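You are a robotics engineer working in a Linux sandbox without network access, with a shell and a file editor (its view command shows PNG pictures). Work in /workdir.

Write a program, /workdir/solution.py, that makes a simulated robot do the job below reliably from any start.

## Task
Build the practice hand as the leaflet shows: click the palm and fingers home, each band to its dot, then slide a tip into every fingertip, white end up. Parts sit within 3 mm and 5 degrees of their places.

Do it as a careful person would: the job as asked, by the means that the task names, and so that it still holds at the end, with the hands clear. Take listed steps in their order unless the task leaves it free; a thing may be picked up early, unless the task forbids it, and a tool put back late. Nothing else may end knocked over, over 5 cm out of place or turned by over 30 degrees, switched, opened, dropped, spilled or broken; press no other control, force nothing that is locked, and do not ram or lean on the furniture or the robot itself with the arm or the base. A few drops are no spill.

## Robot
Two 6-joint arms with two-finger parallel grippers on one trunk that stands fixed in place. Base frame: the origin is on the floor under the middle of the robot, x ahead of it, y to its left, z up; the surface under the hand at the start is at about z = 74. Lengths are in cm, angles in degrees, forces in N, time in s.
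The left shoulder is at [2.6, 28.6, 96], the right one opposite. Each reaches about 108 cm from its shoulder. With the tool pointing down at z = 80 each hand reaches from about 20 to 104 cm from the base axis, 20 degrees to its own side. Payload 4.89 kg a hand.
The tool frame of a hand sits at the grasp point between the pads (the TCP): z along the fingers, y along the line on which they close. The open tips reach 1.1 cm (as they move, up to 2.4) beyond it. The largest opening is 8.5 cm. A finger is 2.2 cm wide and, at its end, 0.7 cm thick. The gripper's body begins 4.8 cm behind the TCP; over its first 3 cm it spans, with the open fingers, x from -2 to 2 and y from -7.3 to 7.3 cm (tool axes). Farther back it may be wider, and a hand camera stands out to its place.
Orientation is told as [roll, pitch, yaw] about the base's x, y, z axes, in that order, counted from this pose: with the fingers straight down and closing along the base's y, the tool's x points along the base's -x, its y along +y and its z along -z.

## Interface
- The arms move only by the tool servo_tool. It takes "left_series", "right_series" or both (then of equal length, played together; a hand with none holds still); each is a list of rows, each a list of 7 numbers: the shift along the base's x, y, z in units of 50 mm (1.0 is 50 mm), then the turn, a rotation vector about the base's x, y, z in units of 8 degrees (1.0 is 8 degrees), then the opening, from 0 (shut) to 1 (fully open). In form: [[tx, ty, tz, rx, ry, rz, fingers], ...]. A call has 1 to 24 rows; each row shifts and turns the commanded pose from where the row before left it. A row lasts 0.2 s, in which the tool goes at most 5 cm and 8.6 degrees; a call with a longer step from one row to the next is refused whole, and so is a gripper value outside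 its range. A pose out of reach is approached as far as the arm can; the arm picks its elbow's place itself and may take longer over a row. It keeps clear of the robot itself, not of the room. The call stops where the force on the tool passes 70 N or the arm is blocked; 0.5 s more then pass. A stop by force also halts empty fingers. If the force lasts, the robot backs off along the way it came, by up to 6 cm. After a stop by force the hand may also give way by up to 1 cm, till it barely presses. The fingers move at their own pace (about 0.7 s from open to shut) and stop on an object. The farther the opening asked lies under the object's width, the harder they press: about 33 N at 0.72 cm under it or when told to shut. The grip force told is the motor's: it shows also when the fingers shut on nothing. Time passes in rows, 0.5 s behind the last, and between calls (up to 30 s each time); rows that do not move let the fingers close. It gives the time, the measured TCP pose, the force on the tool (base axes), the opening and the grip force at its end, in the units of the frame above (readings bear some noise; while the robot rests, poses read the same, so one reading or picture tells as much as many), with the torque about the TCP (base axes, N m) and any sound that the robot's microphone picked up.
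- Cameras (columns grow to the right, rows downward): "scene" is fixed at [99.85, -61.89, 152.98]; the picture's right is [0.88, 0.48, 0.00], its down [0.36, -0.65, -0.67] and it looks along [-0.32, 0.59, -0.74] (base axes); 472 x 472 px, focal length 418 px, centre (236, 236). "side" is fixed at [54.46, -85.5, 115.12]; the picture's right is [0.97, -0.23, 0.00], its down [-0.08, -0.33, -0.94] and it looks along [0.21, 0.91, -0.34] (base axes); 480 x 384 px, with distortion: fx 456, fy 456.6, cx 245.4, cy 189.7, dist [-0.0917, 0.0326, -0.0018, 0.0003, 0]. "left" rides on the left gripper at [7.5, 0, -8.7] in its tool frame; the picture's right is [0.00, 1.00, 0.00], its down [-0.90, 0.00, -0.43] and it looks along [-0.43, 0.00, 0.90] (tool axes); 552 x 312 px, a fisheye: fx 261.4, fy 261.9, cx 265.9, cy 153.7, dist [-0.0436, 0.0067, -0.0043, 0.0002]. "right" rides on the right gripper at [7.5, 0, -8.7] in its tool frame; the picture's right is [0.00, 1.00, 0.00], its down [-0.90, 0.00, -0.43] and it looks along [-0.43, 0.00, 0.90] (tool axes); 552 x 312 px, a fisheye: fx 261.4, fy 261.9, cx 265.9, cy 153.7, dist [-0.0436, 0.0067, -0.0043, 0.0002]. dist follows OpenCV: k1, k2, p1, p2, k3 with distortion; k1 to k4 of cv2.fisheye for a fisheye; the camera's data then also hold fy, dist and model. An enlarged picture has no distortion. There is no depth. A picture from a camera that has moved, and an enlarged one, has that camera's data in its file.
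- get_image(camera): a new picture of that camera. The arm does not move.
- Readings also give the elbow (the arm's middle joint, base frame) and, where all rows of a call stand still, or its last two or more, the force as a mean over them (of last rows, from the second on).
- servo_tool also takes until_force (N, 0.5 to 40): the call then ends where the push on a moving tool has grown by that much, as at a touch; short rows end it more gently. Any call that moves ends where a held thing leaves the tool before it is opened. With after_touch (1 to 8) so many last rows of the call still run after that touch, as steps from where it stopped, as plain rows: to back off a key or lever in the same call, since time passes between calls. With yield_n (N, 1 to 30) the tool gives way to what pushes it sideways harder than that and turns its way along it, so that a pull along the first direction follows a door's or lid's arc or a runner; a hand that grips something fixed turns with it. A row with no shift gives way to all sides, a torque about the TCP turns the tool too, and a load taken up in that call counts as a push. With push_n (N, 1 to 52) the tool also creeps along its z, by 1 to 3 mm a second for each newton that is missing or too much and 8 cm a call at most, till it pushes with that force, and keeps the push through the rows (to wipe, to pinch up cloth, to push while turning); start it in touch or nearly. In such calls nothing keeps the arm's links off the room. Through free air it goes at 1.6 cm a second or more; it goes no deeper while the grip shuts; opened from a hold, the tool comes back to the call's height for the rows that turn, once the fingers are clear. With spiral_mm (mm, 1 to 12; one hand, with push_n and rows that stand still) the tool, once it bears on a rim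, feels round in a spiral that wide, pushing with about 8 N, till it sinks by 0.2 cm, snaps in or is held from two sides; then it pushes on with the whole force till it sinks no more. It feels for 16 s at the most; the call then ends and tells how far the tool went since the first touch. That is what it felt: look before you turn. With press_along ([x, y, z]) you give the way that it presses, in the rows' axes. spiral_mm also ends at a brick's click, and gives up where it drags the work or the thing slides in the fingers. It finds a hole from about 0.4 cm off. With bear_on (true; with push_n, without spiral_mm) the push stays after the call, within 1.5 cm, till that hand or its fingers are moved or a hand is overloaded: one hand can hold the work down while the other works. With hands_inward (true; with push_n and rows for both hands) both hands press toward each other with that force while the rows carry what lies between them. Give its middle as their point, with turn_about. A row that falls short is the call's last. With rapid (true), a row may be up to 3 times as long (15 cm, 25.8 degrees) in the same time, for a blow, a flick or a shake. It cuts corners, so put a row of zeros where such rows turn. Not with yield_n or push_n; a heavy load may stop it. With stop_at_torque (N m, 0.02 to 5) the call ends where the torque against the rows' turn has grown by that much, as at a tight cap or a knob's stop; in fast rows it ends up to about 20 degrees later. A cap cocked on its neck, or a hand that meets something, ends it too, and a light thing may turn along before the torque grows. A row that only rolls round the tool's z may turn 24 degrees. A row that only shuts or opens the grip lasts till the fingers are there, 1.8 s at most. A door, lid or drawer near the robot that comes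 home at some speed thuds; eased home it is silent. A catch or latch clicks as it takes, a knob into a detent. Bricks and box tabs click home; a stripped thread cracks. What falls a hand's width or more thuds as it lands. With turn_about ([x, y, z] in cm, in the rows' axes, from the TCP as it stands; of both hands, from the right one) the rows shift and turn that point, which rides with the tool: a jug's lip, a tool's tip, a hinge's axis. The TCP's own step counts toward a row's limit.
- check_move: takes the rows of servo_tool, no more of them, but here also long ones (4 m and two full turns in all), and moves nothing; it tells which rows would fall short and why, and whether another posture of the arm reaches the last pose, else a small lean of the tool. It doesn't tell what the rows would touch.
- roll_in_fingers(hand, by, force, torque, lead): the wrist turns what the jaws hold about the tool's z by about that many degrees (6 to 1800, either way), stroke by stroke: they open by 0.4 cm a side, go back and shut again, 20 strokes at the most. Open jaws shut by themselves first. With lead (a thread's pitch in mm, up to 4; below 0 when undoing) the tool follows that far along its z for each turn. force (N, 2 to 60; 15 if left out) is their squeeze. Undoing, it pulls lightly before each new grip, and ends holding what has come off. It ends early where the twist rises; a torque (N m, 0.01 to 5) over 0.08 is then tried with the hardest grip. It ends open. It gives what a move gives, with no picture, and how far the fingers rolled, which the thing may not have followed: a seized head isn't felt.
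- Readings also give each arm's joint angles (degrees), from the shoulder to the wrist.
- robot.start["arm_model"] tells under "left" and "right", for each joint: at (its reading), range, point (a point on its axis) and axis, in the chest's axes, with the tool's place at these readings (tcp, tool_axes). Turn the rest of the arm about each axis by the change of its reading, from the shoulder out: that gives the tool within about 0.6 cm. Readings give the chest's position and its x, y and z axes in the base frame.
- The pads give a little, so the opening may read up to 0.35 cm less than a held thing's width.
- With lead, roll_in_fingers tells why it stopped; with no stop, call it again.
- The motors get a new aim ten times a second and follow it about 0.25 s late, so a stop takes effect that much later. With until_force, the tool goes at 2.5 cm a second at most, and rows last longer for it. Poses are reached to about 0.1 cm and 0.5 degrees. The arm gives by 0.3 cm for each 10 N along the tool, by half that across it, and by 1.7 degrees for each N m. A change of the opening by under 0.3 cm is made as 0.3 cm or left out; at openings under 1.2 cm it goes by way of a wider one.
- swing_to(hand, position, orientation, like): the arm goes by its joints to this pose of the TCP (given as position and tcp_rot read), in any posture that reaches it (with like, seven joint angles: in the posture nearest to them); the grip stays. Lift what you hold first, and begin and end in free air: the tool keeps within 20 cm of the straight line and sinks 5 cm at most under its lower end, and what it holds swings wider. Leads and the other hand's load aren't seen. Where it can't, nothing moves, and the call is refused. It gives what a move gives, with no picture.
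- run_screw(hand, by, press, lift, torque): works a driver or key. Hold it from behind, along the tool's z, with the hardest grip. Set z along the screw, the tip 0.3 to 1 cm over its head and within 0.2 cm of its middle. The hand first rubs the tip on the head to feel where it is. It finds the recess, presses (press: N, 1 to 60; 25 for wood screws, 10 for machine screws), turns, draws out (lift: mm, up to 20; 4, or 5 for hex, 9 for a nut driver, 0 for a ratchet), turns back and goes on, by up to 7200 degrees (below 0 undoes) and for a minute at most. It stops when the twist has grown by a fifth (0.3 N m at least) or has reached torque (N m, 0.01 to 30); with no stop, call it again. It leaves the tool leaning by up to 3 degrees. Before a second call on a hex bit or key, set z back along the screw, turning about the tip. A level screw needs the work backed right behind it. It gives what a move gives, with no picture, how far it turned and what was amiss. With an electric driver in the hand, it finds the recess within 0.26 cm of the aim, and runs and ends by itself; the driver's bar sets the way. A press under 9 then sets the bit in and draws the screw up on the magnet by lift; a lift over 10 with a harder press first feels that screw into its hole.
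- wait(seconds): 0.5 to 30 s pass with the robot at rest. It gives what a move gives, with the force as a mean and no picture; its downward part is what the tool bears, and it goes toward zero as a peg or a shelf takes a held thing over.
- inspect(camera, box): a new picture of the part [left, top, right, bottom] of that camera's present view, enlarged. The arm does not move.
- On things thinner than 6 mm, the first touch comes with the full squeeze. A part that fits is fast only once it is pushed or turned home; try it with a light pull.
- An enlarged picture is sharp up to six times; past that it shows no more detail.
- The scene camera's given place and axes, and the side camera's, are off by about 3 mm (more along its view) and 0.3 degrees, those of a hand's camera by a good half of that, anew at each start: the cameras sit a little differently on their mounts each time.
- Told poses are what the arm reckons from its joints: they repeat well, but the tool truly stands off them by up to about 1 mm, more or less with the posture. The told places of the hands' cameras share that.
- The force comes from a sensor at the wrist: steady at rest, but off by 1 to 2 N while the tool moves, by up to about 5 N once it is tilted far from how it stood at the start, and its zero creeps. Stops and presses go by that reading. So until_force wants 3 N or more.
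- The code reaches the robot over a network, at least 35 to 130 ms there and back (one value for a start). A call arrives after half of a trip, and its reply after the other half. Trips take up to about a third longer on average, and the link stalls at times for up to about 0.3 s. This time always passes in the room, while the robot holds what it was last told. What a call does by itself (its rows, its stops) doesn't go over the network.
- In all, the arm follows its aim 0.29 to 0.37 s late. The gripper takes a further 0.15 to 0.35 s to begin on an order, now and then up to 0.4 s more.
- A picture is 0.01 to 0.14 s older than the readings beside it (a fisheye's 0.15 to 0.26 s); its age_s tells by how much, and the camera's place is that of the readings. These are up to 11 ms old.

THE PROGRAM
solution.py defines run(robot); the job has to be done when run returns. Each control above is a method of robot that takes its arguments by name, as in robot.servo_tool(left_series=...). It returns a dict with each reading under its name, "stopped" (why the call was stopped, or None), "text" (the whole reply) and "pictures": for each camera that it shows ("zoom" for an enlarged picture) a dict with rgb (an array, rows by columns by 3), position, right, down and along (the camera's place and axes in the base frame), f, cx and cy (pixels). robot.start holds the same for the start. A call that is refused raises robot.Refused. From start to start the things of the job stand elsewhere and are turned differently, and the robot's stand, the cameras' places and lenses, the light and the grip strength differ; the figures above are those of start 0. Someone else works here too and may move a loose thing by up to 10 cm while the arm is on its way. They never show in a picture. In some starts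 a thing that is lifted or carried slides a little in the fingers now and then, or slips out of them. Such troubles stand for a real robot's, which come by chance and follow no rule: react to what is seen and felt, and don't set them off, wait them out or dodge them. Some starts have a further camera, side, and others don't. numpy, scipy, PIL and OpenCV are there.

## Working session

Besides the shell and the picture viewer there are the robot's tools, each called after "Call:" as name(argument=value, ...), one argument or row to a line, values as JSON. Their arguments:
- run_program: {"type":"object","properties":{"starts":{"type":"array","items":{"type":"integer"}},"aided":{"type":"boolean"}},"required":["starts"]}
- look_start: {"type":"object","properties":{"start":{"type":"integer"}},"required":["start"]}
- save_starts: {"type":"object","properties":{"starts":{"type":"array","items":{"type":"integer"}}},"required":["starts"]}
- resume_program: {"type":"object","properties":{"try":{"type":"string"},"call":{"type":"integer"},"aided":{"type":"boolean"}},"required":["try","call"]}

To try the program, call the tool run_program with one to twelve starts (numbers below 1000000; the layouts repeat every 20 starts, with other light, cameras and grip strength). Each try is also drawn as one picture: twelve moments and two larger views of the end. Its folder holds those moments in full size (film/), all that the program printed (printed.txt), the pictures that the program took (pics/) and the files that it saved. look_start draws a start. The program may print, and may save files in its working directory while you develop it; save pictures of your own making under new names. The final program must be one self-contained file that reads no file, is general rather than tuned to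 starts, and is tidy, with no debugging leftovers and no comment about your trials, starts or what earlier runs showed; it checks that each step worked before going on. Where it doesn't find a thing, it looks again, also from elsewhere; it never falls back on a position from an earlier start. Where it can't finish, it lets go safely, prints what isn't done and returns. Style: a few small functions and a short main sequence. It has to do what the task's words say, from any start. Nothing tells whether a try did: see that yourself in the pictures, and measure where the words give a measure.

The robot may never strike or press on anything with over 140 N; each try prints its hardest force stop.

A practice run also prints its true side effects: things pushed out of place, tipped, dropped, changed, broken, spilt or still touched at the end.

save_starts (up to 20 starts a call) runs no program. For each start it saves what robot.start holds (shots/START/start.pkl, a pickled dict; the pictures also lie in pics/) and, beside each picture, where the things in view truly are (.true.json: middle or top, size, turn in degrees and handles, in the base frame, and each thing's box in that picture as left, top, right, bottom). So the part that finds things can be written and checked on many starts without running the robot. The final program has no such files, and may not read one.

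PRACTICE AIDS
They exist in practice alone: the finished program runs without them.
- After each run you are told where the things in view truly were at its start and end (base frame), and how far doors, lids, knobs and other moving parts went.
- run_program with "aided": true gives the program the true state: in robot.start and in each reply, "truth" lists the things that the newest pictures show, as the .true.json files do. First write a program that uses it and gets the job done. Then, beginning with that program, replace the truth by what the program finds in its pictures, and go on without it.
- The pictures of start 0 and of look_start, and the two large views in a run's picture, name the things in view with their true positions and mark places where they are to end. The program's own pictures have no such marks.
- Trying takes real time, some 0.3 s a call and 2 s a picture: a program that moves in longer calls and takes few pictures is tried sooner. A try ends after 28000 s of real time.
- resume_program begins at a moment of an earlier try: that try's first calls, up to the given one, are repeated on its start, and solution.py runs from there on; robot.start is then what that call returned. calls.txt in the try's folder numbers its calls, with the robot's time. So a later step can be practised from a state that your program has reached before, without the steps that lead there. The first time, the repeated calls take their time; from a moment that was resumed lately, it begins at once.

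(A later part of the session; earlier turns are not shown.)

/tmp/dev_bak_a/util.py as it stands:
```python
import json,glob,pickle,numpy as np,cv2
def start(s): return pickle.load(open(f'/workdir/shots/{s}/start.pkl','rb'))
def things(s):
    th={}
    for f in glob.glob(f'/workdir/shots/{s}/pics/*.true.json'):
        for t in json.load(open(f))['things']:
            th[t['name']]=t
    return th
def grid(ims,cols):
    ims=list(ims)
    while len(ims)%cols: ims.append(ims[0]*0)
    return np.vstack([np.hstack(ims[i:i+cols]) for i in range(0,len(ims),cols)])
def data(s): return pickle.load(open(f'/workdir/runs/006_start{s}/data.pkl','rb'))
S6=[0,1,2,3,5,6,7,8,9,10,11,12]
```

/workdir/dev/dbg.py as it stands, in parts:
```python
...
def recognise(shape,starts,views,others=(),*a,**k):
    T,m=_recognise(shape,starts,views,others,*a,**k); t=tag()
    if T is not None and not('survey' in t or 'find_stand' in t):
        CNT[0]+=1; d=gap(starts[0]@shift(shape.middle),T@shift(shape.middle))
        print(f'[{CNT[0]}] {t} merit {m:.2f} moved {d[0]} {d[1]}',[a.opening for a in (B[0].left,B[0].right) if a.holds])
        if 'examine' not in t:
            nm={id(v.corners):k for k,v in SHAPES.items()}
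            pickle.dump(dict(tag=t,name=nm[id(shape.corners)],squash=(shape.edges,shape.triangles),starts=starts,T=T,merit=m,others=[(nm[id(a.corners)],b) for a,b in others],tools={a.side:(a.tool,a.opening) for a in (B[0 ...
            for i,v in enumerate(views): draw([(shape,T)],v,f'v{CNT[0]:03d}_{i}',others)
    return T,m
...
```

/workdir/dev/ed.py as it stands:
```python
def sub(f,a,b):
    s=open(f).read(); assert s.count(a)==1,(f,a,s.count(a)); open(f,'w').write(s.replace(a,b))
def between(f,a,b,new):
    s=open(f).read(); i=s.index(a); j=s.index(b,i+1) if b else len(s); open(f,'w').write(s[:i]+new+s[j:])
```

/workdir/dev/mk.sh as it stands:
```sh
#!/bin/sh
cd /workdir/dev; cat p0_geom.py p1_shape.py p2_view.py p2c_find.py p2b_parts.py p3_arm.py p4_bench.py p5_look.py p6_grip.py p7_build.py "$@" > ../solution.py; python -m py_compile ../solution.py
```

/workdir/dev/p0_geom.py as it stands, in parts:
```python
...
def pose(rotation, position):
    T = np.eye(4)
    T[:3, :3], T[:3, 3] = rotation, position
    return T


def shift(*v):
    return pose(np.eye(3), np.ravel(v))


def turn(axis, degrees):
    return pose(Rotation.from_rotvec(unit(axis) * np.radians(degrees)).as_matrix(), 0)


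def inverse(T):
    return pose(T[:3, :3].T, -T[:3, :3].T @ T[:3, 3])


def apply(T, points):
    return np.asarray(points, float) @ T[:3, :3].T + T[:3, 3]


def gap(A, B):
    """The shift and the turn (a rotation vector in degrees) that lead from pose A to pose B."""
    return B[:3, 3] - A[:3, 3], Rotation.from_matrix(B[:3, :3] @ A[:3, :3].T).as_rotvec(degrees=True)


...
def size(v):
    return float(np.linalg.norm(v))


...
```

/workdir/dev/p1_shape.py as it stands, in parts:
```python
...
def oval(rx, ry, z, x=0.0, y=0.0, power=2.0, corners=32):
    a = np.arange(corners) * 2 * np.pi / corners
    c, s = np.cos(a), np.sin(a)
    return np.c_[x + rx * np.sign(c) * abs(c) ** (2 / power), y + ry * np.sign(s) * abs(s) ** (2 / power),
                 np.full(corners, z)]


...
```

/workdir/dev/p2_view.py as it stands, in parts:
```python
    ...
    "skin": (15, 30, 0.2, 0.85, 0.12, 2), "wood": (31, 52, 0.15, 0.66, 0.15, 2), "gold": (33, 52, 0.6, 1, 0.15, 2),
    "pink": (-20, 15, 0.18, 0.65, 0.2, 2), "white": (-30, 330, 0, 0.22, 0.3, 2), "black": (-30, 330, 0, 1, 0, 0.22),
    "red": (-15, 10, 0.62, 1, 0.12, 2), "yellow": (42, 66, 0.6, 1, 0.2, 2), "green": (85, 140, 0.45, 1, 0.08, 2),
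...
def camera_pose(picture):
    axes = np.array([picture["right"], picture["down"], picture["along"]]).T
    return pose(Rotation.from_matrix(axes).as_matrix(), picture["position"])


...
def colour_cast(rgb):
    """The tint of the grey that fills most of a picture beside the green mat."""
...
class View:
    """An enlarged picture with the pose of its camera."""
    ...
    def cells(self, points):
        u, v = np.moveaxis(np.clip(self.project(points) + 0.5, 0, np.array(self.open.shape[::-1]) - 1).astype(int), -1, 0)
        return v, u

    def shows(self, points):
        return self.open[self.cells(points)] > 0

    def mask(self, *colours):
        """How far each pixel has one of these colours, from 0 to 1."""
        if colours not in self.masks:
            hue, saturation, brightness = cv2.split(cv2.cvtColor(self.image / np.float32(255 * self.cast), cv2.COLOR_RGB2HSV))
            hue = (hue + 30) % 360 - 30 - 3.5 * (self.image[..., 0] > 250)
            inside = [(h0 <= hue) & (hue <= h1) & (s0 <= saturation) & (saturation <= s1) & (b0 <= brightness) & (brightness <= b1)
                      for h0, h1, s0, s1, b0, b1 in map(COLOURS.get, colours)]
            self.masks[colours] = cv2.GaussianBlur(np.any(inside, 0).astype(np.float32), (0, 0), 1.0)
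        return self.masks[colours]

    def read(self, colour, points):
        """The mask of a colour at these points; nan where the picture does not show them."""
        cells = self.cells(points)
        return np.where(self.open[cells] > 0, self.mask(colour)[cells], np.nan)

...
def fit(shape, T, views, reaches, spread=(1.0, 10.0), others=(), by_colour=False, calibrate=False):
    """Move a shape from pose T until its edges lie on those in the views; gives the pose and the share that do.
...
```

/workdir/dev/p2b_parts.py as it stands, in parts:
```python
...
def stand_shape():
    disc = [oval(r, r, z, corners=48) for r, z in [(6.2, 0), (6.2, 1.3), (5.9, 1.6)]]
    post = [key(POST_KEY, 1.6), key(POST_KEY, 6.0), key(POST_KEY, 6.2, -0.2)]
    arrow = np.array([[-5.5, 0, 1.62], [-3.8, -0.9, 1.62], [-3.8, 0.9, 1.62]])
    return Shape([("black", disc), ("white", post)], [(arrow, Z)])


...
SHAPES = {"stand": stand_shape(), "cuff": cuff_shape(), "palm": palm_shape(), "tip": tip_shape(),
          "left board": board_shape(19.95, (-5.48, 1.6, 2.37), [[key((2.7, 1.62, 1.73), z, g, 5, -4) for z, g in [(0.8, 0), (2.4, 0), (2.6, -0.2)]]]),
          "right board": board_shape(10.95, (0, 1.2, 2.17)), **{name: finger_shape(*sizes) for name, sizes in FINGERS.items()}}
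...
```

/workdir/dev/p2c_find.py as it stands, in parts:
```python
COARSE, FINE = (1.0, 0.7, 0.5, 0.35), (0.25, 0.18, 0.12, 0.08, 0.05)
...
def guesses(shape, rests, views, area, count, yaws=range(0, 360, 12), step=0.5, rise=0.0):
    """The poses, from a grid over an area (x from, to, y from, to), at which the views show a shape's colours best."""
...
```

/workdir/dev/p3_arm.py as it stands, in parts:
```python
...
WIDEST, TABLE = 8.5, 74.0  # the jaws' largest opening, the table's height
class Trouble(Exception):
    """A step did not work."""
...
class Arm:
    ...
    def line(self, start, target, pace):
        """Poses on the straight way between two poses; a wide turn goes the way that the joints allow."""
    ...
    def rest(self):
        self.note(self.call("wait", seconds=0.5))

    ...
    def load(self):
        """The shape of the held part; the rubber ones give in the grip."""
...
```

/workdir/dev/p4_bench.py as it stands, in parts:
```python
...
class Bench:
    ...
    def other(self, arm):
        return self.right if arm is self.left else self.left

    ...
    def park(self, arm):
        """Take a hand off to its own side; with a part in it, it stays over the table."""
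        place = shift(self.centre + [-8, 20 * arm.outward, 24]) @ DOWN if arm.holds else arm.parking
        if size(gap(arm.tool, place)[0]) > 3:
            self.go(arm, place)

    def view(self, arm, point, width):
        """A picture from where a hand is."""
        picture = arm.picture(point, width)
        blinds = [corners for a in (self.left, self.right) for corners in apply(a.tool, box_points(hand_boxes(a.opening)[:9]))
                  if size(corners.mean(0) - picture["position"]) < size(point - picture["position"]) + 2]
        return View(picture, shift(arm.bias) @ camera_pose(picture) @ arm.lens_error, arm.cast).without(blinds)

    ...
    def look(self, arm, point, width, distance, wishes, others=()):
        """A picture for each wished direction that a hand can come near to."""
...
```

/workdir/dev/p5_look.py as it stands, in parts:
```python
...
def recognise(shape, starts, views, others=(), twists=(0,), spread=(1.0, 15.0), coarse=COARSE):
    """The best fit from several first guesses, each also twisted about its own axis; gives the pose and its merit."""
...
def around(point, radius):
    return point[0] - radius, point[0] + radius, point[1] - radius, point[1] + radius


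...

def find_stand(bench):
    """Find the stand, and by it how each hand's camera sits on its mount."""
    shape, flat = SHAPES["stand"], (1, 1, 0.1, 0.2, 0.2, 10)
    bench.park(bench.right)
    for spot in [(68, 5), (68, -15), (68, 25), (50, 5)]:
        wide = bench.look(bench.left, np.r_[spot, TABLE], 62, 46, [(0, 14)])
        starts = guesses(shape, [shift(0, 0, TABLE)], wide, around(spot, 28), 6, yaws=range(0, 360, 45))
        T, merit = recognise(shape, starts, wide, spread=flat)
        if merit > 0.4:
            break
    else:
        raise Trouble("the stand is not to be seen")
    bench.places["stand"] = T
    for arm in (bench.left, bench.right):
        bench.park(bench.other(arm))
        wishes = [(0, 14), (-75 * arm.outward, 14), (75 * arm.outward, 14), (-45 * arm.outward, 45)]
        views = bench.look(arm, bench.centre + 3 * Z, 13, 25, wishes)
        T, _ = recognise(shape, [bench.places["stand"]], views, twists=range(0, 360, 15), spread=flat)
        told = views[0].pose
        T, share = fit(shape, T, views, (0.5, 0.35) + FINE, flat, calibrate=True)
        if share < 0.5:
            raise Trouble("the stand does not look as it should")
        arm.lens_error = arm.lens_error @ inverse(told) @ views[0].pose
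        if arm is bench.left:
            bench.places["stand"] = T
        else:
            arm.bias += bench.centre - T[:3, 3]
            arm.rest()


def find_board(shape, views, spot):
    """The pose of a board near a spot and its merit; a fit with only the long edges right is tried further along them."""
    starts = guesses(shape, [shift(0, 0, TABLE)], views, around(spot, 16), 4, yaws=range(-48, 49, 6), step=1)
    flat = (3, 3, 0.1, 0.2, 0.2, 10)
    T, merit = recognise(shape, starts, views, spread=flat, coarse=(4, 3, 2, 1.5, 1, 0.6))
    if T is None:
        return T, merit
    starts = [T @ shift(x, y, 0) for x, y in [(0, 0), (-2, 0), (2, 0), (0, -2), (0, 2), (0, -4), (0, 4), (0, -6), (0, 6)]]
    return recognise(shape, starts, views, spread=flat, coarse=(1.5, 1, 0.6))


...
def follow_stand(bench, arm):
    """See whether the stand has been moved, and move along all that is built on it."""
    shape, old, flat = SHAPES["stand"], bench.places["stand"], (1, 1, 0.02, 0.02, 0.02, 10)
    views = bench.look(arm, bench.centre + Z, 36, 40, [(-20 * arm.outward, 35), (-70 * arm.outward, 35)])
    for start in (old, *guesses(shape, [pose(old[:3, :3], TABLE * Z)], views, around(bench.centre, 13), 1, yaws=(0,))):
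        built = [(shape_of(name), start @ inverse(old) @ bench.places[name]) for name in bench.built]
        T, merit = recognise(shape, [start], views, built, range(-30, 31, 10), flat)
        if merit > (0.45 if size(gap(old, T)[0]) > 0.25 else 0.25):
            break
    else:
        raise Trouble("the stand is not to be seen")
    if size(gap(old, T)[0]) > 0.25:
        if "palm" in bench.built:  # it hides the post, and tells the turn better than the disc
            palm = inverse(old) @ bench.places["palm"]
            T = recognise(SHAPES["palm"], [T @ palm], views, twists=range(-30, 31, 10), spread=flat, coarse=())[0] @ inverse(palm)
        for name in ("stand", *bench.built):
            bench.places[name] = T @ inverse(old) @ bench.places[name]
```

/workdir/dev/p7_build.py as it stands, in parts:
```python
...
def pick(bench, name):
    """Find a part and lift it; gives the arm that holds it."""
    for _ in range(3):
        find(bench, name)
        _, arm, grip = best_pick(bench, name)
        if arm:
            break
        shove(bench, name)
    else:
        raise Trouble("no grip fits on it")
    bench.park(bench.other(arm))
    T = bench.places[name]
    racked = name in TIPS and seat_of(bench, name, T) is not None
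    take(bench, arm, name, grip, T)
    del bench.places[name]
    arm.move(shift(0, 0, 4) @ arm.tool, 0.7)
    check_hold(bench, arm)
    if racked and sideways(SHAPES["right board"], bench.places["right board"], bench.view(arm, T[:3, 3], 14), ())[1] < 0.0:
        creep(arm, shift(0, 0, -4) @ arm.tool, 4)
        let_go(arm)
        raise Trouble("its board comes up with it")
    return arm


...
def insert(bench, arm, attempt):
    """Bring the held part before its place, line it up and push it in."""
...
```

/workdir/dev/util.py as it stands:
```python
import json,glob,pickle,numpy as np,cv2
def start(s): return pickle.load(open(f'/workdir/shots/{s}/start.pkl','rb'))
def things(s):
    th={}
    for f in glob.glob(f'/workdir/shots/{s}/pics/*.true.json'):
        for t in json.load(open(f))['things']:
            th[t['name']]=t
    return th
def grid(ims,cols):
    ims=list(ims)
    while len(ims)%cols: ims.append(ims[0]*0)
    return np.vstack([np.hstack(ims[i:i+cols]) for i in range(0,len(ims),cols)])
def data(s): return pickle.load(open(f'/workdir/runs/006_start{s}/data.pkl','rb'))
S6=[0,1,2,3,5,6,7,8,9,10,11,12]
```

View /workdir/v/a.jpg

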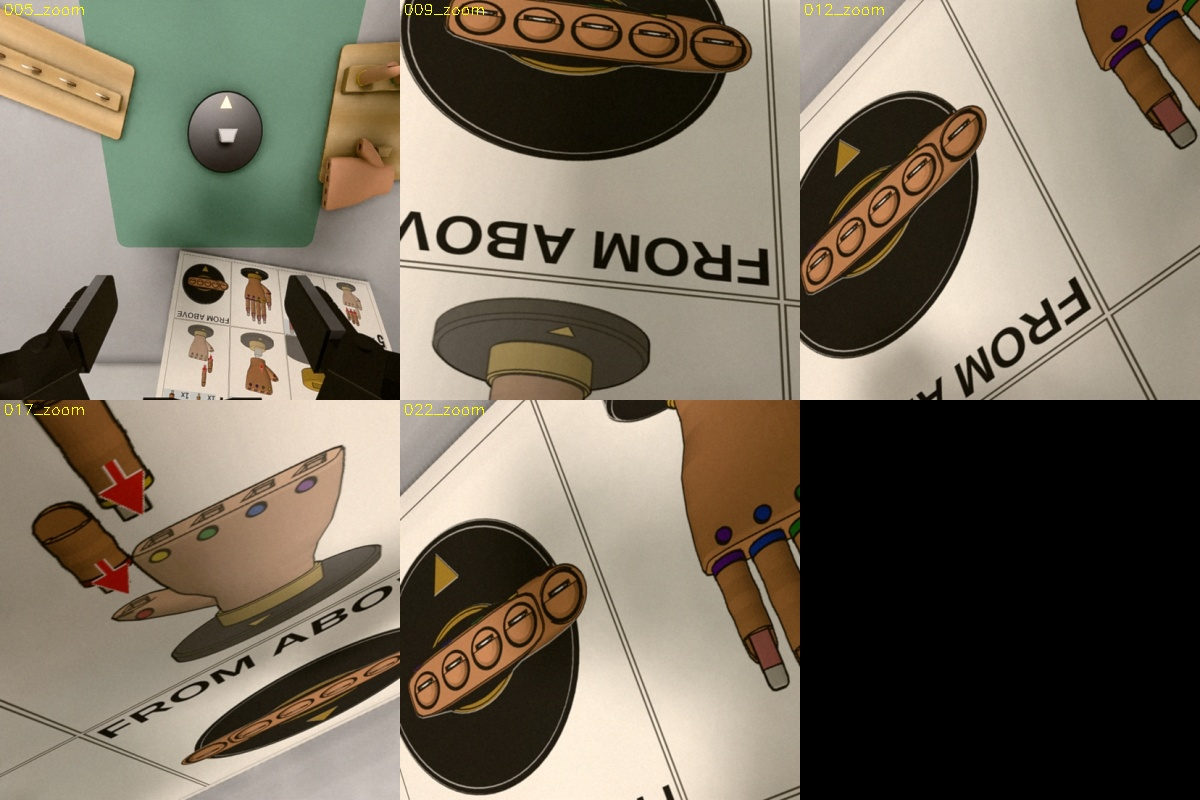

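```bash
cd /workdir/dev; cat > t_w.py <<'EOF'
from lib import *
import glob,json,os
P20=pickle.load(open('places20.pkl','rb')); seen=set()
def wides():
  for d in sorted(glob.glob('/workdir/runs/0[1-9]*_start*')):
    s=int(d.split('start')[1]); fs=sorted(glob.glob(d+'/pics/*_zoom.png'),key=lambda f:int(f.split('/')[-1].split('_')[0]))
    if s in seen or len(fs)<5 or int(d.split('/')[-1][:3])<16: continue
    V=[]
    for f in fs[:9]:
        p=json.load(open(f[:-3]+'json')); p['rgb']=cv2.imread(f)[...,::-1]; V.append(View(p,camera_pose(p),np.ones(3)))
    if abs(V[0].pose[2,3]-118.6)>1.5: continue
    seen.add(s); yield s,V,P20[s%20]['stand']
if __name__=='__main__':
  for s,V,T in wides():
    cast=colour_cast(V[0].image); line=f'{s:4d} cast {cast.round(2)}'
    for r,z in ((5,1.6),(8,0)):
        h=np.concatenate([cv2.cvtColor(v.image/np.float32(255*cast),cv2.COLOR_RGB2HSV)[v.cells(P)][v.shows(P)] for v in V[:1 if s==122 else 9] for P in [apply(T,oval(r,r,z))]])
        if r==5: g=h[h[:,2]>.2]; line+=' disc v %.2f %.2f sat(bright) %.2f'%(*np.percentile(h[:,2],[50,95]),np.percentile(g[:,1],85) if len(g) else 0)
        else: line+=' | mat h %3.0f %3.0f s %.2f %.2f v %.2f %.2f'%tuple(np.percentile(h,[8,92],axis=0).T.ravel())
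    print(line)
EOF
python t_w.py
```

```text
   2 cast [0.98 1.   1.02] disc v 0.15 0.73 sat(bright) 0.07 | mat h 137 155 s 0.21 0.33 v 0.34 0.72
   3 cast [0.97 1.02 1.  ] disc v 0.14 0.73 sat(bright) 0.07 | mat h 144 154 s 0.23 0.40 v 0.32 0.78
   8 cast [0.97 1.01 1.02] disc v 0.18 0.92 sat(bright) 0.10 | mat h 131 154 s 0.17 0.34 v 0.38 0.88
  10 cast [1.04 1.03 0.93] disc v 0.18 0.92 sat(bright) 0.08 | mat h 153 166 s 0.25 0.38 v 0.37 0.88
  14 cast [1.01 1.02 0.97] disc v 0.15 0.84 sat(bright) 0.03 | mat h 143 153 s 0.23 0.40 v 0.33 0.79
  23 cast [0.98 1.02 1.  ] disc v 0.21 0.90 sat(bright) 0.03 | mat h 148 153 s 0.21 0.33 v 0.42 0.96
   5 cast [1.03 1.03 0.94] disc v 0.14 0.80 sat(bright) 0.10 | mat h 158 169 s 0.25 0.35 v 0.33 0.83
  21 cast [1.01 0.99 1.  ] disc v 0.17 0.82 sat(bright) 0.04 | mat h 146 152 s 0.23 0.37 v 0.32 0.91
  26 cast [1.12 1.02 0.88] disc v 0.21 0.92 sat(bright) 0.16 | mat h 140 163 s 0.23 0.32 v 0.40 0.92
  29 cast [1.04 1.01 0.95] disc v 0.14 0.83 sat(bright) 0.07 | mat h 142 159 s 0.24 0.41 v 0.30 0.78
  30 cast [1.05 1.01 0.94] disc v 0.15 0.85 sat(bright) 0.09 | mat h 155 166 s 0.25 0.34 v 0.40 0.82
  32 cast [1.02 1.   0.98] disc v 0.17 0.77 sat(bright) 0.07 | mat h 142 156 s 0.24 0.38 v 0.29 0.85
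  38 cast [1.08 1.02 0.91] disc v 0.16 0.83 sat(bright) 0.09 | mat h 143 163 s 0.23 0.33 v 0.35 0.77
  41 cast [1.01 1.01 0.98] disc v 0.13 0.76 sat(bright) 0.06 | mat h 141 153 s 0.21 0.46 v 0.28 0.79
  42 cast [1.09 1.01 0.91] disc v 0.22 0.91 sat(bright) 0.15 | mat h 141 153 s 0.22 0.30 v 0.39 0.93
  49 cast [0.99 1.02 0.99] disc v 0.15 0.80 sat(bright) 0.09 | mat h 141 153 s 0.21 0.34 v 0.37 0.78
  52 cast [1.   0.99 1.01] disc v 0.14 0.75 sat(bright) 0.04 | mat h 144 152 s 0.23 0.40 v 0.30 0.77
  44 cast [1.01 1.01 0.98] disc v 0.15 0.77 sat(bright) 0.07 | mat h 141 152 s 0.22 0.36 v 0.34 0.78
  47 cast [1.01 1.01 0.98] disc v 0.16 0.80 sat(bright) 0.06 | mat h 146 158 s 0.23 0.39 v 0.31 0.80
  53 cast [1.09 1.03 0.89] disc v 0.20 0.85 sat(bright) 0.13 | mat h 140 170 s 0.22 0.32 v 0.35 0.91
  56 cast [1.06 1.01 0.94] disc v 0.14 0.66 sat(bright) 0.12 | mat h 142 154 s 0.23 0.35 v 0.26 0.75
  55 cast [1.08 1.   0.92] disc v 0.16 0.69 sat(bright) 0.13 | mat h 153 169 s 0.25 0.29 v 0.45 0.75
  58 cast [1.03 1.01 0.97] disc v 0.13 0.74 sat(bright) 0.06 | mat h 148 159 s 0.23 0.34 v 0.34 0.73
  64 cast [1. 1. 1.] disc v 0.13 0.74 sat(bright) 0.04 | mat h 143 152 s 0.23 0.43 v 0.28 0.76
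  73 cast [1.06 1.03 0.92] disc v 0.14 0.77 sat(bright) 0.19 | mat h 130 154 s 0.19 0.42 v 0.24 0.72
  81 cast [1.08 1.02 0.9 ] disc v 0.23 0.92 sat(bright) 0.19 | mat h 139 154 s 0.19 0.33 v 0.32 0.91
  82 cast [0.98 1.   1.03] disc v 0.15 0.72 sat(bright) 0.05 | mat h 141 153 s 0.23 0.33 v 0.36 0.73
  83 cast [1.02 1.02 0.96] disc v 0.15 0.79 sat(bright) 0.06 | mat h 147 160 s 0.23 0.37 v 0.33 0.77
  87 cast [1.03 1.01 0.95] disc v 0.15 0.82 sat(bright) 0.10 | mat h 141 153 s 0.21 0.41 v 0.29 0.77
 100 cast [1.08 1.02 0.91] disc v 0.14 0.72 sat(bright) 0.10 | mat h 153 170 s 0.25 0.33 v 0.40 0.79
 101 cast [0.94 1.02 1.05] disc v 0.18 0.89 sat(bright) 0.09 | mat h 147 156 s 0.20 0.41 v 0.32 0.85
 104 cast [1.   1.01 0.99] disc v 0.16 0.81 sat(bright) 0.16 | mat h 133 152 s 0.19 0.36 v 0.31 0.78
 107 cast [0.98 1.02 1.  ] disc v 0.19 0.79 sat(bright) 0.21 | mat h 127 154 s 0.18 0.33 v 0.33 0.88
 111 cast [0.99 1.02 0.98] disc v 0.21 0.87 sat(bright) 0.10 | mat h 143 153 s 0.20 0.28 v 0.44 0.86
 113 cast [1.07 1.02 0.92] disc v 0.13 0.73 sat(bright) 0.08 | mat h 134 158 s 0.24 0.37 v 0.29 0.72
 115 cast [1.04 1.02 0.95] disc v 0.13 0.79 sat(bright) 0.12 | mat h 149 168 s 0.23 0.38 v 0.34 0.73
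 119 cast [1.03 1.01 0.96] disc v 0.13 0.70 sat(bright) 0.06 | mat h 146 158 s 0.22 0.34 v 0.32 0.71
 122 cast [1.04 1.   0.96] disc v 0.31 0.65 sat(bright) 0.15 | mat h 143 148 s 0.25 0.29 v 0.45 0.56
 123 cast [1.13 1.02 0.87] disc v 0.20 0.87 sat(bright) 0.15 | mat h 141 167 s 0.23 0.34 v 0.32 0.89
 125 cast [1.07 1.01 0.92] disc v 0.12 0.69 sat(bright) 0.10 | mat h 156 167 s 0.25 0.35 v 0.34 0.71
 126 cast [0.99 1.02 0.99] disc v 0.12 0.70 sat(bright) 0.06 | mat h 142 154 s 0.23 0.44 v 0.30 0.72
 128 cast [0.97 1.01 1.01] disc v 0.15 0.70 sat(bright) 0.04 | mat h 142 153 s 0.23 0.34 v 0.36 0.78
 130 cast [1.1  1.03 0.88] disc v 0.21 0.88 sat(bright) 0.14 | mat h 143 168 s 0.23 0.30 v 0.39 0.89
```

```bash
cd /workdir/dev; cat > /tmp/e.py <<'EOF'
import sys; sys.path.insert(0,'/workdir/dev')
from ed import *
sub('p2_view.py','''"white": (-30, 330, 0, 0.22, 0.3, 2), "black": (-30, 330, 0, 1, 0, 0.22),''','''"white": (-30, 330, 0, 0.22, 0.3, 2), "mat": (100, 190, 0.13, 0.7, 0.2, 2),''')
sub('p2_view.py','''        """How far each pixel has one of these colours, from 0 to 1."""
        if colours not in self.masks:
''','''        """How far each pixel has one of these colours, from 0 to 1."""
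        if colours == ("gloss",):  # it looks anything from black to white, but never like the mat
            return 1 - self.mask("mat")
        if colours not in self.masks:
''')
sub('p2b_parts.py','("black", disc)','("gloss", disc)')
between('p5_look.py','def find_stand','def find_board','''def disc_on_mat(views, area):
    """The upright pose in an area at which the views best show a round thing of the stand's size with the mat all round it."""
    grid = np.mgrid[area[0]:area[1]:0.5, area[2]:area[3]:0.5, TABLE:TABLE + 1].reshape(3, -1).T
    inner, outer = (sum(np.nan_to_num(view.read("mat", grid[:, None] + ring), nan=0.5).sum(1) for view in views)
                    for ring in (oval(5.5, 5.5, 1.6), oval(7.3, 7.3, 0.8)))
    return shift(grid[(outer - inner).argmax()])


def calibrate(bench, arm):
    """Learn from the stand how a hand's camera sits on its mount; tells whether the stand showed as it should.
    The left arm's readings settle where the stand is, and the right arm's are brought in line."""
    bench.park(bench.other(arm))
    wishes = [(0, 14), (-75 * arm.outward, 14), (75 * arm.outward, 14), (-45 * arm.outward, 45)]
    views = bench.look(arm, bench.centre + 3 * Z, 13, 25, wishes)
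    T, _ = recognise(SHAPES["stand"], [bench.places["stand"]], views, twists=range(0, 360, 15), spread=ON_TABLE)
    told = views[0].pose
    T, share = fit(SHAPES["stand"], T, views, (0.5, 0.35) + FINE, ON_TABLE, calibrate=True)
    if share < 0.5 or arm is bench.right and size(bench.centre - T[:3, 3]) > 0.6:
        return False
    arm.lens_error = arm.lens_error @ inverse(told) @ views[0].pose
    if arm is bench.left:
        bench.places["stand"] = T
    else:
        arm.bias += bench.centre - T[:3, 3]
        arm.rest()
    return True


def find_stand(bench):
    for spot in [(68, 5), (60, 5), (68, -15), (68, 25)]:
        bench.park(bench.right)
        views = bench.look(bench.left, np.r_[spot, TABLE], 62, 46, [(0, 14)])
        T, merit = recognise(SHAPES["stand"], [disc_on_mat(views, around(spot, 28))], views, twists=range(0, 360, 45), spread=ON_TABLE)
        if merit > 0.4:
            bench.places["stand"] = T
            if calibrate(bench, bench.left) and calibrate(bench, bench.right):
                return
    raise Trouble("the stand is not to be seen")


''')
sub('p5_look.py','''RACKS = ''','''ON_TABLE = (1, 1, 0.1, 0.2, 0.2, 10)  # the spread of a fit for a thing that stands flat
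RACKS = ''')
sub('p5_look.py','''    for start in (old, *guesses(shape, [pose(old[:3, :3], TABLE * Z)], views, around(bench.centre, 13), 1, yaws=(0,))):
''','''    for start in (old, pose(old[:3, :3], [*disc_on_mat(views, around(bench.centre, 13))[:2, 3], old[2, 3]])):
''')
sub('p7_build.py','14), ())[1] < 0.0:','14), ())[1] < 0.35:')
EOF
python /tmp/e.py; grep -n '"black"' p*.py; sed -i "s/'find_stand' in t):/'find_stand' in t or 'calibrate' in t):/" dbg.py
cat > t_w2.py <<'EOF'
from t_w import *
for s,V,T0 in wides():
    t=time.time(); S=disc_on_mat(V[:1],around((68,5),28)); T,m=recognise(SHAPES['stand'],[S],V[:1],twists=range(0,360,45),spread=ON_TABLE); line=f'{s:4d} {gap(T0,S)[0][:2].round(1)} {m:.2f} {gap(T0,T)[0][:2].round(1)} {gap(T0,T)[1][2]:4.0f}'
    if s!=122:
      for W in (V[1:5],V[5:9]):
        U,m=recognise(SHAPES['stand'],[T],W,twists=range(0,360,15),spread=ON_TABLE); U,sh=fit(SHAPES['stand'],U,W,(.5,.35)+FINE,ON_TABLE,calibrate=True)
        line+=f' | {m:.2f} {sh:.2f} {gap(T0,U)[0].round(2)} {gap(T0,U)[1][2]:.1f}'
    print(line.replace('  ',' '))
EOF
python t_w2.py
```

```text
  2 [0.1 0. ] 0.78 [ 0. -0.1]  -0 | 0.77 0.80 [ 0.  0.  -0.02] -0.0 | 0.53 0.88 [-0.18 -0.09 0.05] -0.0
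  3 [-0.2 0.1] 0.76 [ 0. -0.1]  0 | 0.86 0.86 [0.01 0.03 0.11] -0.0 | 0.89 0.89 [-0.05 0.09 0.19] -0.1
  8 [-0.3 0.1] 0.75 [-0.2 -0. ]  -0 | 0.30 0.85 [-0.  0.01 0.01] 0.0 | 0.71 0.87 [-0.04 0.09 0.09] 0.1
 10 [-0.3 -0. ] 0.77 [0.1 0. ]  -0 | 0.52 0.84 [ 0.01 -0.01 0.02] -0.0 | 0.66 0.86 [0.1 0.04 0.04] 0.0
 14 [ 0.2 -0.1] 0.83 [-0.1 0.1]  0 | 0.50 0.86 [ 0.01 -0.  0.03] -0.0 | 0.86 0.86 [ 0.05 -0.16 0.03] -0.1
 23 [-0.2 0.1] 0.71 [0.1 0.1]  1 | 0.84 0.84 [0.1 0.11 0.13] 0.1 | 0.84 0.85 [ 0.1 -0.03 0.18] 0.1
  5 [-0.3 -0.1] 0.72 [0. 0.1]  -0 | 0.51 0.82 [-0.01 0.01 -0.01] 0.0 | 0.69 0.87 [-0.04 -0.04 0.03] 0.1
 21 [-0.3 0.1] 0.69 [-0.2 0.2]  0 | 0.82 0.83 [-0.02 0.08 -0.06] 0.1 | 0.88 0.88 [0.02 0.02 0.11] 0.2
 26 [0.3 0. ] 0.87 [0.2 0.1]  -0 | 0.79 0.84 [ 0.11 0.01 -0.13] 0.2 | 0.62 0.83 [ 0.2 -0.02 0.03] -0.1
 29 [-0.3 0.4] 0.73 [ 0.1 -0.3]  -0 | 0.67 0.84 [ 0.05 -0.28 -0.07] -0.2 | 0.78 0.88 [-0.04 -0.21 0.05] 0.1
 30 [-0.3 0.5] 0.75 [0. 0.]  -0 | 0.71 0.82 [-0.01 -0.04 -0.07] -0.1 | 0.35 0.89 [-0.01 0.02 0.09] -0.1
 32 [0.2 0.1] 0.79 [0.1 0.2]  1 | 0.78 0.80 [ 0.01 0.12 -0.05] 0.4 | 0.53 0.87 [0.14 0.13 0.07] 0.2
 38 [-0.4 0.5] 0.77 [-0.  0.1]  0 | 0.82 0.83 [-0.05 0.02 0.1 ] -0.0 | 0.55 0.86 [-0.12 0.05 0.07] -0.0
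 41 [0.2 0.1] 0.69 [ 0.2 -0. ]  1 | 0.65 0.83 [0.04 0.07 0.08] 0.1 | 0.53 0.88 [-0.07 0.09 0.08] 0.2
 42 [0.1 0. ] 0.81 [0. 0.2]  -1 | 0.65 0.79 [-0.11 0.01 0.02] -0.4 | 0.82 0.87 [-0.14 0.02 0. ] 0.0
 49 [-0.3 -0.1] 0.74 [ 0.1 -0.3]  0 | 0.35 0.68 [-0.02 -0.15 -0.06] 179.6 | 0.87 0.88 [ 0.07 -0.05 0.02] 0.0
 52 [0.2 0.1] 0.80 [ 0.1 -0.1]  0 | 0.58 0.80 [ 0.04 0.09 -0.09] 0.2 | 0.64 0.84 [0.15 0.12 0.16] 0.2
 44 [0.2 0.5] 0.77 [0.3 0.1]  0 | 0.66 0.84 [ 0.01 0.03 -0.05] 0.0 | 0.72 0.88 [ 0.08 0.12 -0.06] 0.1
 47 [ 0.2 -0.1] 0.69 [ 0.3 -0.1]  1 | 0.57 0.82 [ 0.06 -0.02 0.07] 0.2 | 0.74 0.85 [0.08 0.08 0.04] 0.4
 53 [0.2 0. ] 0.77 [0.4 0.1]  -0 | 0.52 0.84 [0.1 0.07 0.08] 0.1 | 0.68 0.86 [0.11 0.04 0.07] 0.0
 56 [0.2 1. ] 0.72 [-0.  0.1]  -0 | 0.52 0.79 [ 0.06 0.04 -0.02] 0.0 | 0.33 0.86 [ 0.05 -0.12 -0.02] 0.0
 55 [-0.4 0.5] 0.72 [-0.2 0.2]  0 | 0.66 0.83 [-0.04 0.05 0.03] 0.1 | 0.54 0.87 [ 0.04 -0.08 0.14] 0.1
 58 [-0.4 0.5] 0.77 [-0.1 0.1]  -0 | 0.81 0.84 [-0.03 0.06 0.1 ] -0.1 | 0.48 0.86 [-0.11 -0.05 0.18] -0.0
 64 [0.2 0.5] 0.79 [0.1 0. ]  -0 | 0.85 0.86 [ 0.07 0.04 -0.09] -0.0 | 0.53 0.85 [ 0.12 -0.01 -0.06] -0.1
 73 [-0.3 0.5] 0.75 [0.1 0.2]  0 | 0.79 0.81 [0.06 0.05 0.07] 0.1 | 0.82 0.86 [0.01 0.05 0.02] 0.0
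 81 [-0.3 -0.4] 0.67 [-0.1 -0.1]  0 | 0.82 0.84 [0.04 0.06 0.01] 0.1 | 0.53 0.85 [0.04 0.  0.19] 0.2
 82 [0.1 0. ] 0.88 [0. 0.2]  0 | 0.86 0.88 [-0.1  0.04 -0.14] 0.1 | 0.78 0.84 [-0.1  0.13 0.3 ] -0.1
 83 [-0.2 0.1] 0.70 [ 0.1 -0.1]  0 | 0.72 0.83 [0.09 0.04 0. ] 0.2 | 0.70 0.87 [0.07 0.13 0.12] 0.3
 87 [-0.3 -0.1] 0.66 [0.1 0. ]  1 | 0.79 0.81 [ 0.05 -0.1  0.05] 0.2 | 0.67 0.85 [-0.03 0.09 0.14] 0.3
 100 [-0.3 -0.1] 0.72 [-0.2 -0.2]  0 | 0.63 0.84 [-0.05 -0.12 -0.03] 0.0 | 0.86 0.87 [-0.14 -0.09 0.02] 0.0
 101 [-0.3 0.1] 0.70 [-0.1 0.1]  1 | 0.53 0.85 [-0.05 0.03 -0. ] 0.0 | 0.52 0.85 [-0.08 0.11 0.04] -0.0
 104 [0.2 0.5] 0.46 [0.1 0.1]  -9 | 0.65 0.84 [ 0.07 -0.14 -0.12] 0.0 | 0.79 0.83 [ 0.01 -0.1 -0.06] 0.1
 107 [ 0.2 -0.1] 0.69 [0.3 0. ]  1 | 0.78 0.80 [ 0.1 -0.02 0.05] 0.2 | 0.86 0.88 [ 0.05 -0.09 0.08] 0.2
 111 [0.1 0. ] 0.84 [ 0.2 -0.2]  0 | 0.34 0.84 [-0.12 -0.07 -0.02] 0.1 | 0.71 0.88 [-0.14 0.01 0.11] 0.2
 113 [0.2 0.5] 0.75 [ 0.2 -0.1]  0 | 0.39 0.83 [-0.07 0.07 -0.02] 0.1 | 0.84 0.86 [0.1 0.03 0.07] 0.1
 115 [-0.4 0.5] 0.76 [ 0.1 -0. ]  0 | 0.38 0.83 [-0.09 -0.04 -0.01] 0.1 | 0.87 0.88 [-0.06 -0.02 0.12] 0.2
 119 [-0.3 0.5] 0.83 [-0.2 0.1]  -0 | 0.64 0.83 [-0.09 -0.04 0.09] -0.1 | 0.84 0.85 [0.02 0.16 0.3 ] -0.2
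 122 [0.1 0. ] 0.87 [-0.1 0.1]  -0
 123 [-0.7 0.1] 0.69 [-0.  0.1]  1 | 0.81 0.82 [-0.01 0.13 0.09] 0.1 | 0.85 0.86 [0.07 0.18 0.14] 0.2
 125 [-0.3 -0.1] 0.73 [-0.2 0.1]  0 | 0.68 0.84 [ 0.02 0.04 -0.03] 0.1 | 0.69 0.86 [-0.01 -0.18 0.07] 0.2
 126 [-0.2 0. ] 0.84 [ 0.2 -0.1]  -0 | 0.84 0.85 [ 0.18 -0.08 -0.01] -0.0 | 0.52 0.87 [ 0.06 -0.02 -0.07] -0.2
 128 [0.2 0.6] 0.73 [0.1 0.2]  -0 | 0.83 0.84 [0.06 0.25 0.02] -0.2 | 0.81 0.89 [0.15 0.15 0.14] 0.0
 130 [-0.3 -0. ] 0.80 [ 0.1 -0.1]  -0 | 0.39 0.83 [-0.02 0.06 -0.01] -0.1 | 0.37 0.88 [0.12 0.08 0.14] -0.0
```

```bash
cd /workdir/dev; cat > t_w3.py <<'EOF'
from t_w import *
R=[]
for s,V,T0 in wides():
    if s==122: continue
    for W in (V[1:5],V[5:9]):
        U=T0@shift(*np.random.randn(2)*.2,0)@turn(Z,np.random.uniform(0,360)); r=[]; told=W[0].pose
        for k in range(2):
            U,m=recognise(SHAPES['stand'],[U],W,twists=range(0,360,15),spread=ON_TABLE); U,sh=fit(SHAPES['stand'],U,W,(.5,.35)+FINE,ON_TABLE,calibrate=True)
            r.append([m,sh,*gap(T0,U)[0],gap(T0,U)[1][2],*gap(np.eye(4),inverse(told)@W[0].pose)[0]])
        R.append(r)
R=np.array(R)
for k in range(2): print(k,'min',R[:,k,:2].min(0),'std',R[:,k,2:].std(0),'maxyaw',abs(R[:,k,5]).max())
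print('second - first',(R[:,1]-R[:,0]).std(0))
EOF
python t_w3.py
```

```text
0 min [0.278 0.636] std [ 0.081  0.092  0.085 18.537  0.09   0.094  0.196] maxyaw 170.9640086957495
1 min [0.786 0.785] std [0.08  0.092 0.088 0.122 0.093 0.101 0.209] maxyaw 0.40634658628630144
second - first [ 0.163  0.022  0.002  0.003  0.018 18.533  0.007  0.012  0.015]
```

```bash
cd /workdir/dev; cat > /tmp/e.py <<'EOF'
import sys; sys.path.insert(0,'/workdir/dev')
from ed import *
between('p5_look.py','''    T, _ = recognise(SHAPES["stand"], [bench.places["stand"]]''','''        return False
    arm.lens_error''','''    T, told = bench.places["stand"], views[0].pose
    for _ in range(2):  # which way the stand faces shows clearly only once the views agree
        T, _ = recognise(SHAPES["stand"], [T], views, twists=range(0, 360, 15), spread=ON_TABLE)
        T, share = fit(SHAPES["stand"], T, views, (0.5, 0.35) + FINE, ON_TABLE, calibrate=True)
    if share < 0.6 or arm is bench.right and size(bench.centre - T[:3, 3]) > 0.6:
''')
EOF
python /tmp/e.py; sed -n '/DROP ring/,/===== little/p' ../runs/034_start130/log.txt | cut -c1-170 | grep -v "insert/\|check_built" | head -60; ls ../runs/034_start130/state* | tr '\n' ' ' | sed 's/..\/runs\/034_start130\///g'
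```

```text
DROP ring [67. -2. 97.]
  t1152 insert left 2 {} went [0.01 0.02 0.02] at [67.13 -2.06 97.14] F [-0.1  0.4 -0.6] open 0.0 28.5 
ring: the left hand did not get to its place (dropped)
[121] recover/follow_stand merit 0.67 moved [0.03 0.01 0.01] [-0.    0.   -0.03] []
[122] pick/examine merit 0.49 moved [-0.09  0.13  0.11] [ 5.62 -9.31 84.81] []
[123] pick/examine merit 0.11 moved [-1.27  3.7   0.  ] [-94.79 -65.9   74.16] []
[124] pick/examine merit 0.88 moved [ 0.82  0.14 -0.04] [ 0.05 -0.05  0.41] []
  t1212 pick/shove left 2 {} went [ 0.    0.   -0.01] at [68.04  4.71 95.7 ] F [-0.6 -0.2 -0.5] open 0.0 29.3 
  t1224 pick/shove/creep left 20 {'until_force': 3} went [ 0.02  0.   -2.98] at [70.19  7.2  78.38] F [ 0.  -0.5  0.1] open 0.0 28.5 
  t1226 pick/shove/creep left 7 {'until_force': 6} went [-1.92 -0.56  0.  ] at [68.27  6.64 78.38] F [ 0.3 -0.6 -0.2] open 0.0 28.9 
[125] pick/examine merit 0.05 moved [ 0.01 -0.03  0.11] [ -0.22  -0.83 -89.95] []
[126] pick/examine merit 0.13 moved [-1.77  1.09 -0.22] [ -34.18 -117.23   23.72] []
[127] pick/examine merit 0.89 moved [ 0.49  0.2  -0.05] [ 0.06 -0.07  0.47] []
  t1261 pick/shove left 2 {} went [ 0.    0.01 -0.01] at [68.11  5.27 95.72] F [-0.5  0.5  0. ] open 0.0 28.8 
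  t1272 pick/shove/creep left 21 {'until_force': 3} went [-0.03 -0.06 -2.95] at [70.18  7.19 78.44] F [ 0.1 -0.2  0.5] open 0.0 28.7 
  t1274 pick/shove/creep left 7 {'until_force': 6} went [-1.9  -0.56 -0.04] at [68.28  6.63 78.4 ] F [-0.1 -0.3  0.2] open 0.0 28.7 
[128] pick/examine merit 0.05 moved [ 0.09 -0.01 -0.  ] [   0.37    0.9  -144.47] []
[129] pick/examine merit 0.11 moved [ 0.14 -0.46  0.84] [-79.35  33.82 -22.6 ] []
[130] pick/examine merit 0.89 moved [ 0.51  0.2  -0.06] [ 0.07 -0.08  0.51] []
  t1310 pick/shove left 2 {} went [0. 0. 0.] at [68.07  5.1  95.77] F [-0.3  0.6 -0.5] open 0.0 29.0 
  t1321 pick/shove/creep left 20 {'until_force': 3} went [-0.01  0.02 -3.  ] at [70.18  7.21 78.31] F [-0.3 -0.3  0.4] open 0.0 29.0 
  t1323 pick/shove/creep left 7 {'until_force': 6} went [-1.92 -0.53  0.11] at [68.26  6.68 78.42] F [-0.1 -0.1  0.1] open 0.0 29.0 
ring: no grip fits on it
[131] recover/follow_stand merit 0.62 moved [0.04 0.01 0.  ] [ 0.01 -0.01 10.15] []
[132] pick/examine merit 0.05 moved [ 0.11 -0.05  0.04] [   0.37   -0.19 -144.5 ] []
[133] pick/examine merit 0.12 moved [ 0.48 -0.37  0.89] [-109.1   -88.88  -19.7 ] []
[134] pick/examine merit 0.89 moved [ 0.51  0.19 -0.05] [ 0.06 -0.06  0.49] []
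  t1368 pick/shove left 2 {} went [0. 0. 0.] at [68.14  5.25 95.7 ] F [-0.7  1.  -0.3] open 0.0 28.5 
  t1380 pick/shove/creep left 21 {'until_force': 3} went [ 0.   -0.01 -2.98] at [70.16  7.08 78.41] F [-0.6 -0.2  0.3] open 0.0 29.4 
  t1382 pick/shove/creep left 7 {'until_force': 6} went [-1.89 -0.46 -0.06] at [68.27  6.62 78.35] F [0.  0.3 0.1] open 0.0 28.9 
[135] pick/examine merit 0.05 moved [ 0.06 -0.01  0.02] [   0.01    0.98 -144.75] []
[136] pick/examine merit 0.18 moved [0.84 0.1  0.4 ] [-103.09   56.35  -33.68] []
[137] pick/examine merit 0.89 moved [ 0.5   0.19 -0.05] [ 0.05 -0.07  0.49] []
  t1416 pick/shove left 2 {} went [0. 0. 0.] at [68.03  5.22 95.74] F [-0.6  1.  -0.6] open 0.0 28.9 
  t1427 pick/shove/creep left 20 {'until_force': 3} went [ 0.03  0.02 -2.96] at [70.16  7.17 78.37] F [-0.1  0.4  0.5] open 0.0 28.6 
  t1430 pick/shove/creep left 7 {'until_force': 6} went [-1.9  -0.55 -0.03] at [68.26  6.62 78.34] F [ 0.5 -0.1  0.1] open 0.0 29.0 
[138] pick/examine merit 0.05 moved [ 0.07 -0.07  0.02] [   0.19   -0.2  -144.28] []
[139] pick/examine merit 0.16 moved [ 0.11 -2.83  0.74] [-101.83  -28.59  -92.83] []
[140] pick/examine merit 0.89 moved [ 0.52  0.15 -0.03] [   0.09   -0.01 -107.47] []
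  t1465 pick/shove left 2 {} went [0. 0. 0.] at [68.    5.21 95.71] F [-0.5  0.6 -0.4] open 0.0 28.4 
  t1476 pick/shove/creep left 20 {'until_force': 3} went [ 0.05 -0.19 -2.99] at [70.17  7.03 78.37] F [-0.2 -0.1  0.6] open 0.0 28.7 
  t1478 pick/shove/creep left 7 {'until_force': 6} went [-2.   -0.44  0.02] at [68.17  6.59 78.39] F [0. 0. 0.] open 0.0 29.1 
ring: no grip fits on it
[141] recover/follow_stand merit 0.66 moved [ 0.04  0.   -0.  ] [-0.   -0.    0.04] []
[142] pick/examine merit 0.02 moved [ 0.04 -0.08  0.07] [  1.67   1.67 178.1 ] []
[143] pick/examine merit 0.12 moved [ 0.07 -0.44  0.99] [-78.84  32.22 -23.52] []
[144] pick/examine merit 0.90 moved [ 0.52  0.2  -0.04] [ 0.03 -0.07  0.31] []
  t1523 pick/shove left 2 {} went [0.   0.01 0.  ] at [68.04  5.09 95.72] F [-0.7  0.3  0.1] open 0.0 28.5 
  t1535 pick/shove/creep left 21 {'until_force': 3} went [ 0.02 -0.02 -2.99] at [70.24  7.09 78.41] F [-0.3 -0.6  1. ] open 0.0 29.1 
  t1538 pick/shove/creep left 7 {'until_force': 6} went [-2.05 -0.52  0.05] at [68.19  6.57 78.46] F [-0.4 -0.3  0.5] open 0.0 28.9 
[145] pick/examine merit 0.03 moved [ 0.09 -0.1   0.07] [  -0.37   -1.26 -144.79] []
[146] pick/examine merit 0.18 moved [-0.05 -0.56  0.83] [-145.09   95.26  -42.14] []
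[147] pick/examine merit 0.89 moved [ 0.58  0.22 -0.01] [ -0.11  -0.11 168.33] []
  t1572 pick/shove left 2 {} went [ 0.    0.   -0.01] at [68.02  5.03 95.75] F [-0.7  0.8 -0.4] open 0.0 28.5 
  t1584 pick/shove/creep left 20 {'until_force': 3} went [ 0.01  0.   -2.99] at [70.22  7.06 78.38] F [-0.4 -0.5  0.7] open 0.0 29.0 
  t1587 pick/shove/creep left 7 {'until_force': 6} went [-2.02 -0.47 -0.05] at [68.2   6.59 78.33] F [-0.3 -0.6  0.4] open 0.0 29.0 
[148] pick/examine merit 0.04 moved [ 0.08 -0.02 -0.01] [   0.23    0.85 -144.65] []
[149] pick/examine merit 0.09 moved [ 0.05 -0.41  0.54] [-77.3   41.46 -15.48] []
[150] pick/examine merit 0.89 moved [ 0.51  0.2  -0.04] [ 0.05 -0.07  0.04] []
  t1622 pick/shove left 2 {} went [ 0.01  0.   -0.01] at [68.03  5.04 95.86] F [-0.6  0.3  0. ] open 0.0 29.0 
state004.pkl state023.pkl state054.pkl state083.pkl state120.pkl state130.pkl state140.pkl state150.pkl state160.pkl state190.pkl state215.pkl state230.pkl state234.pkl state252.pkl state270.pkl state297.pkl state329.pkl 
```

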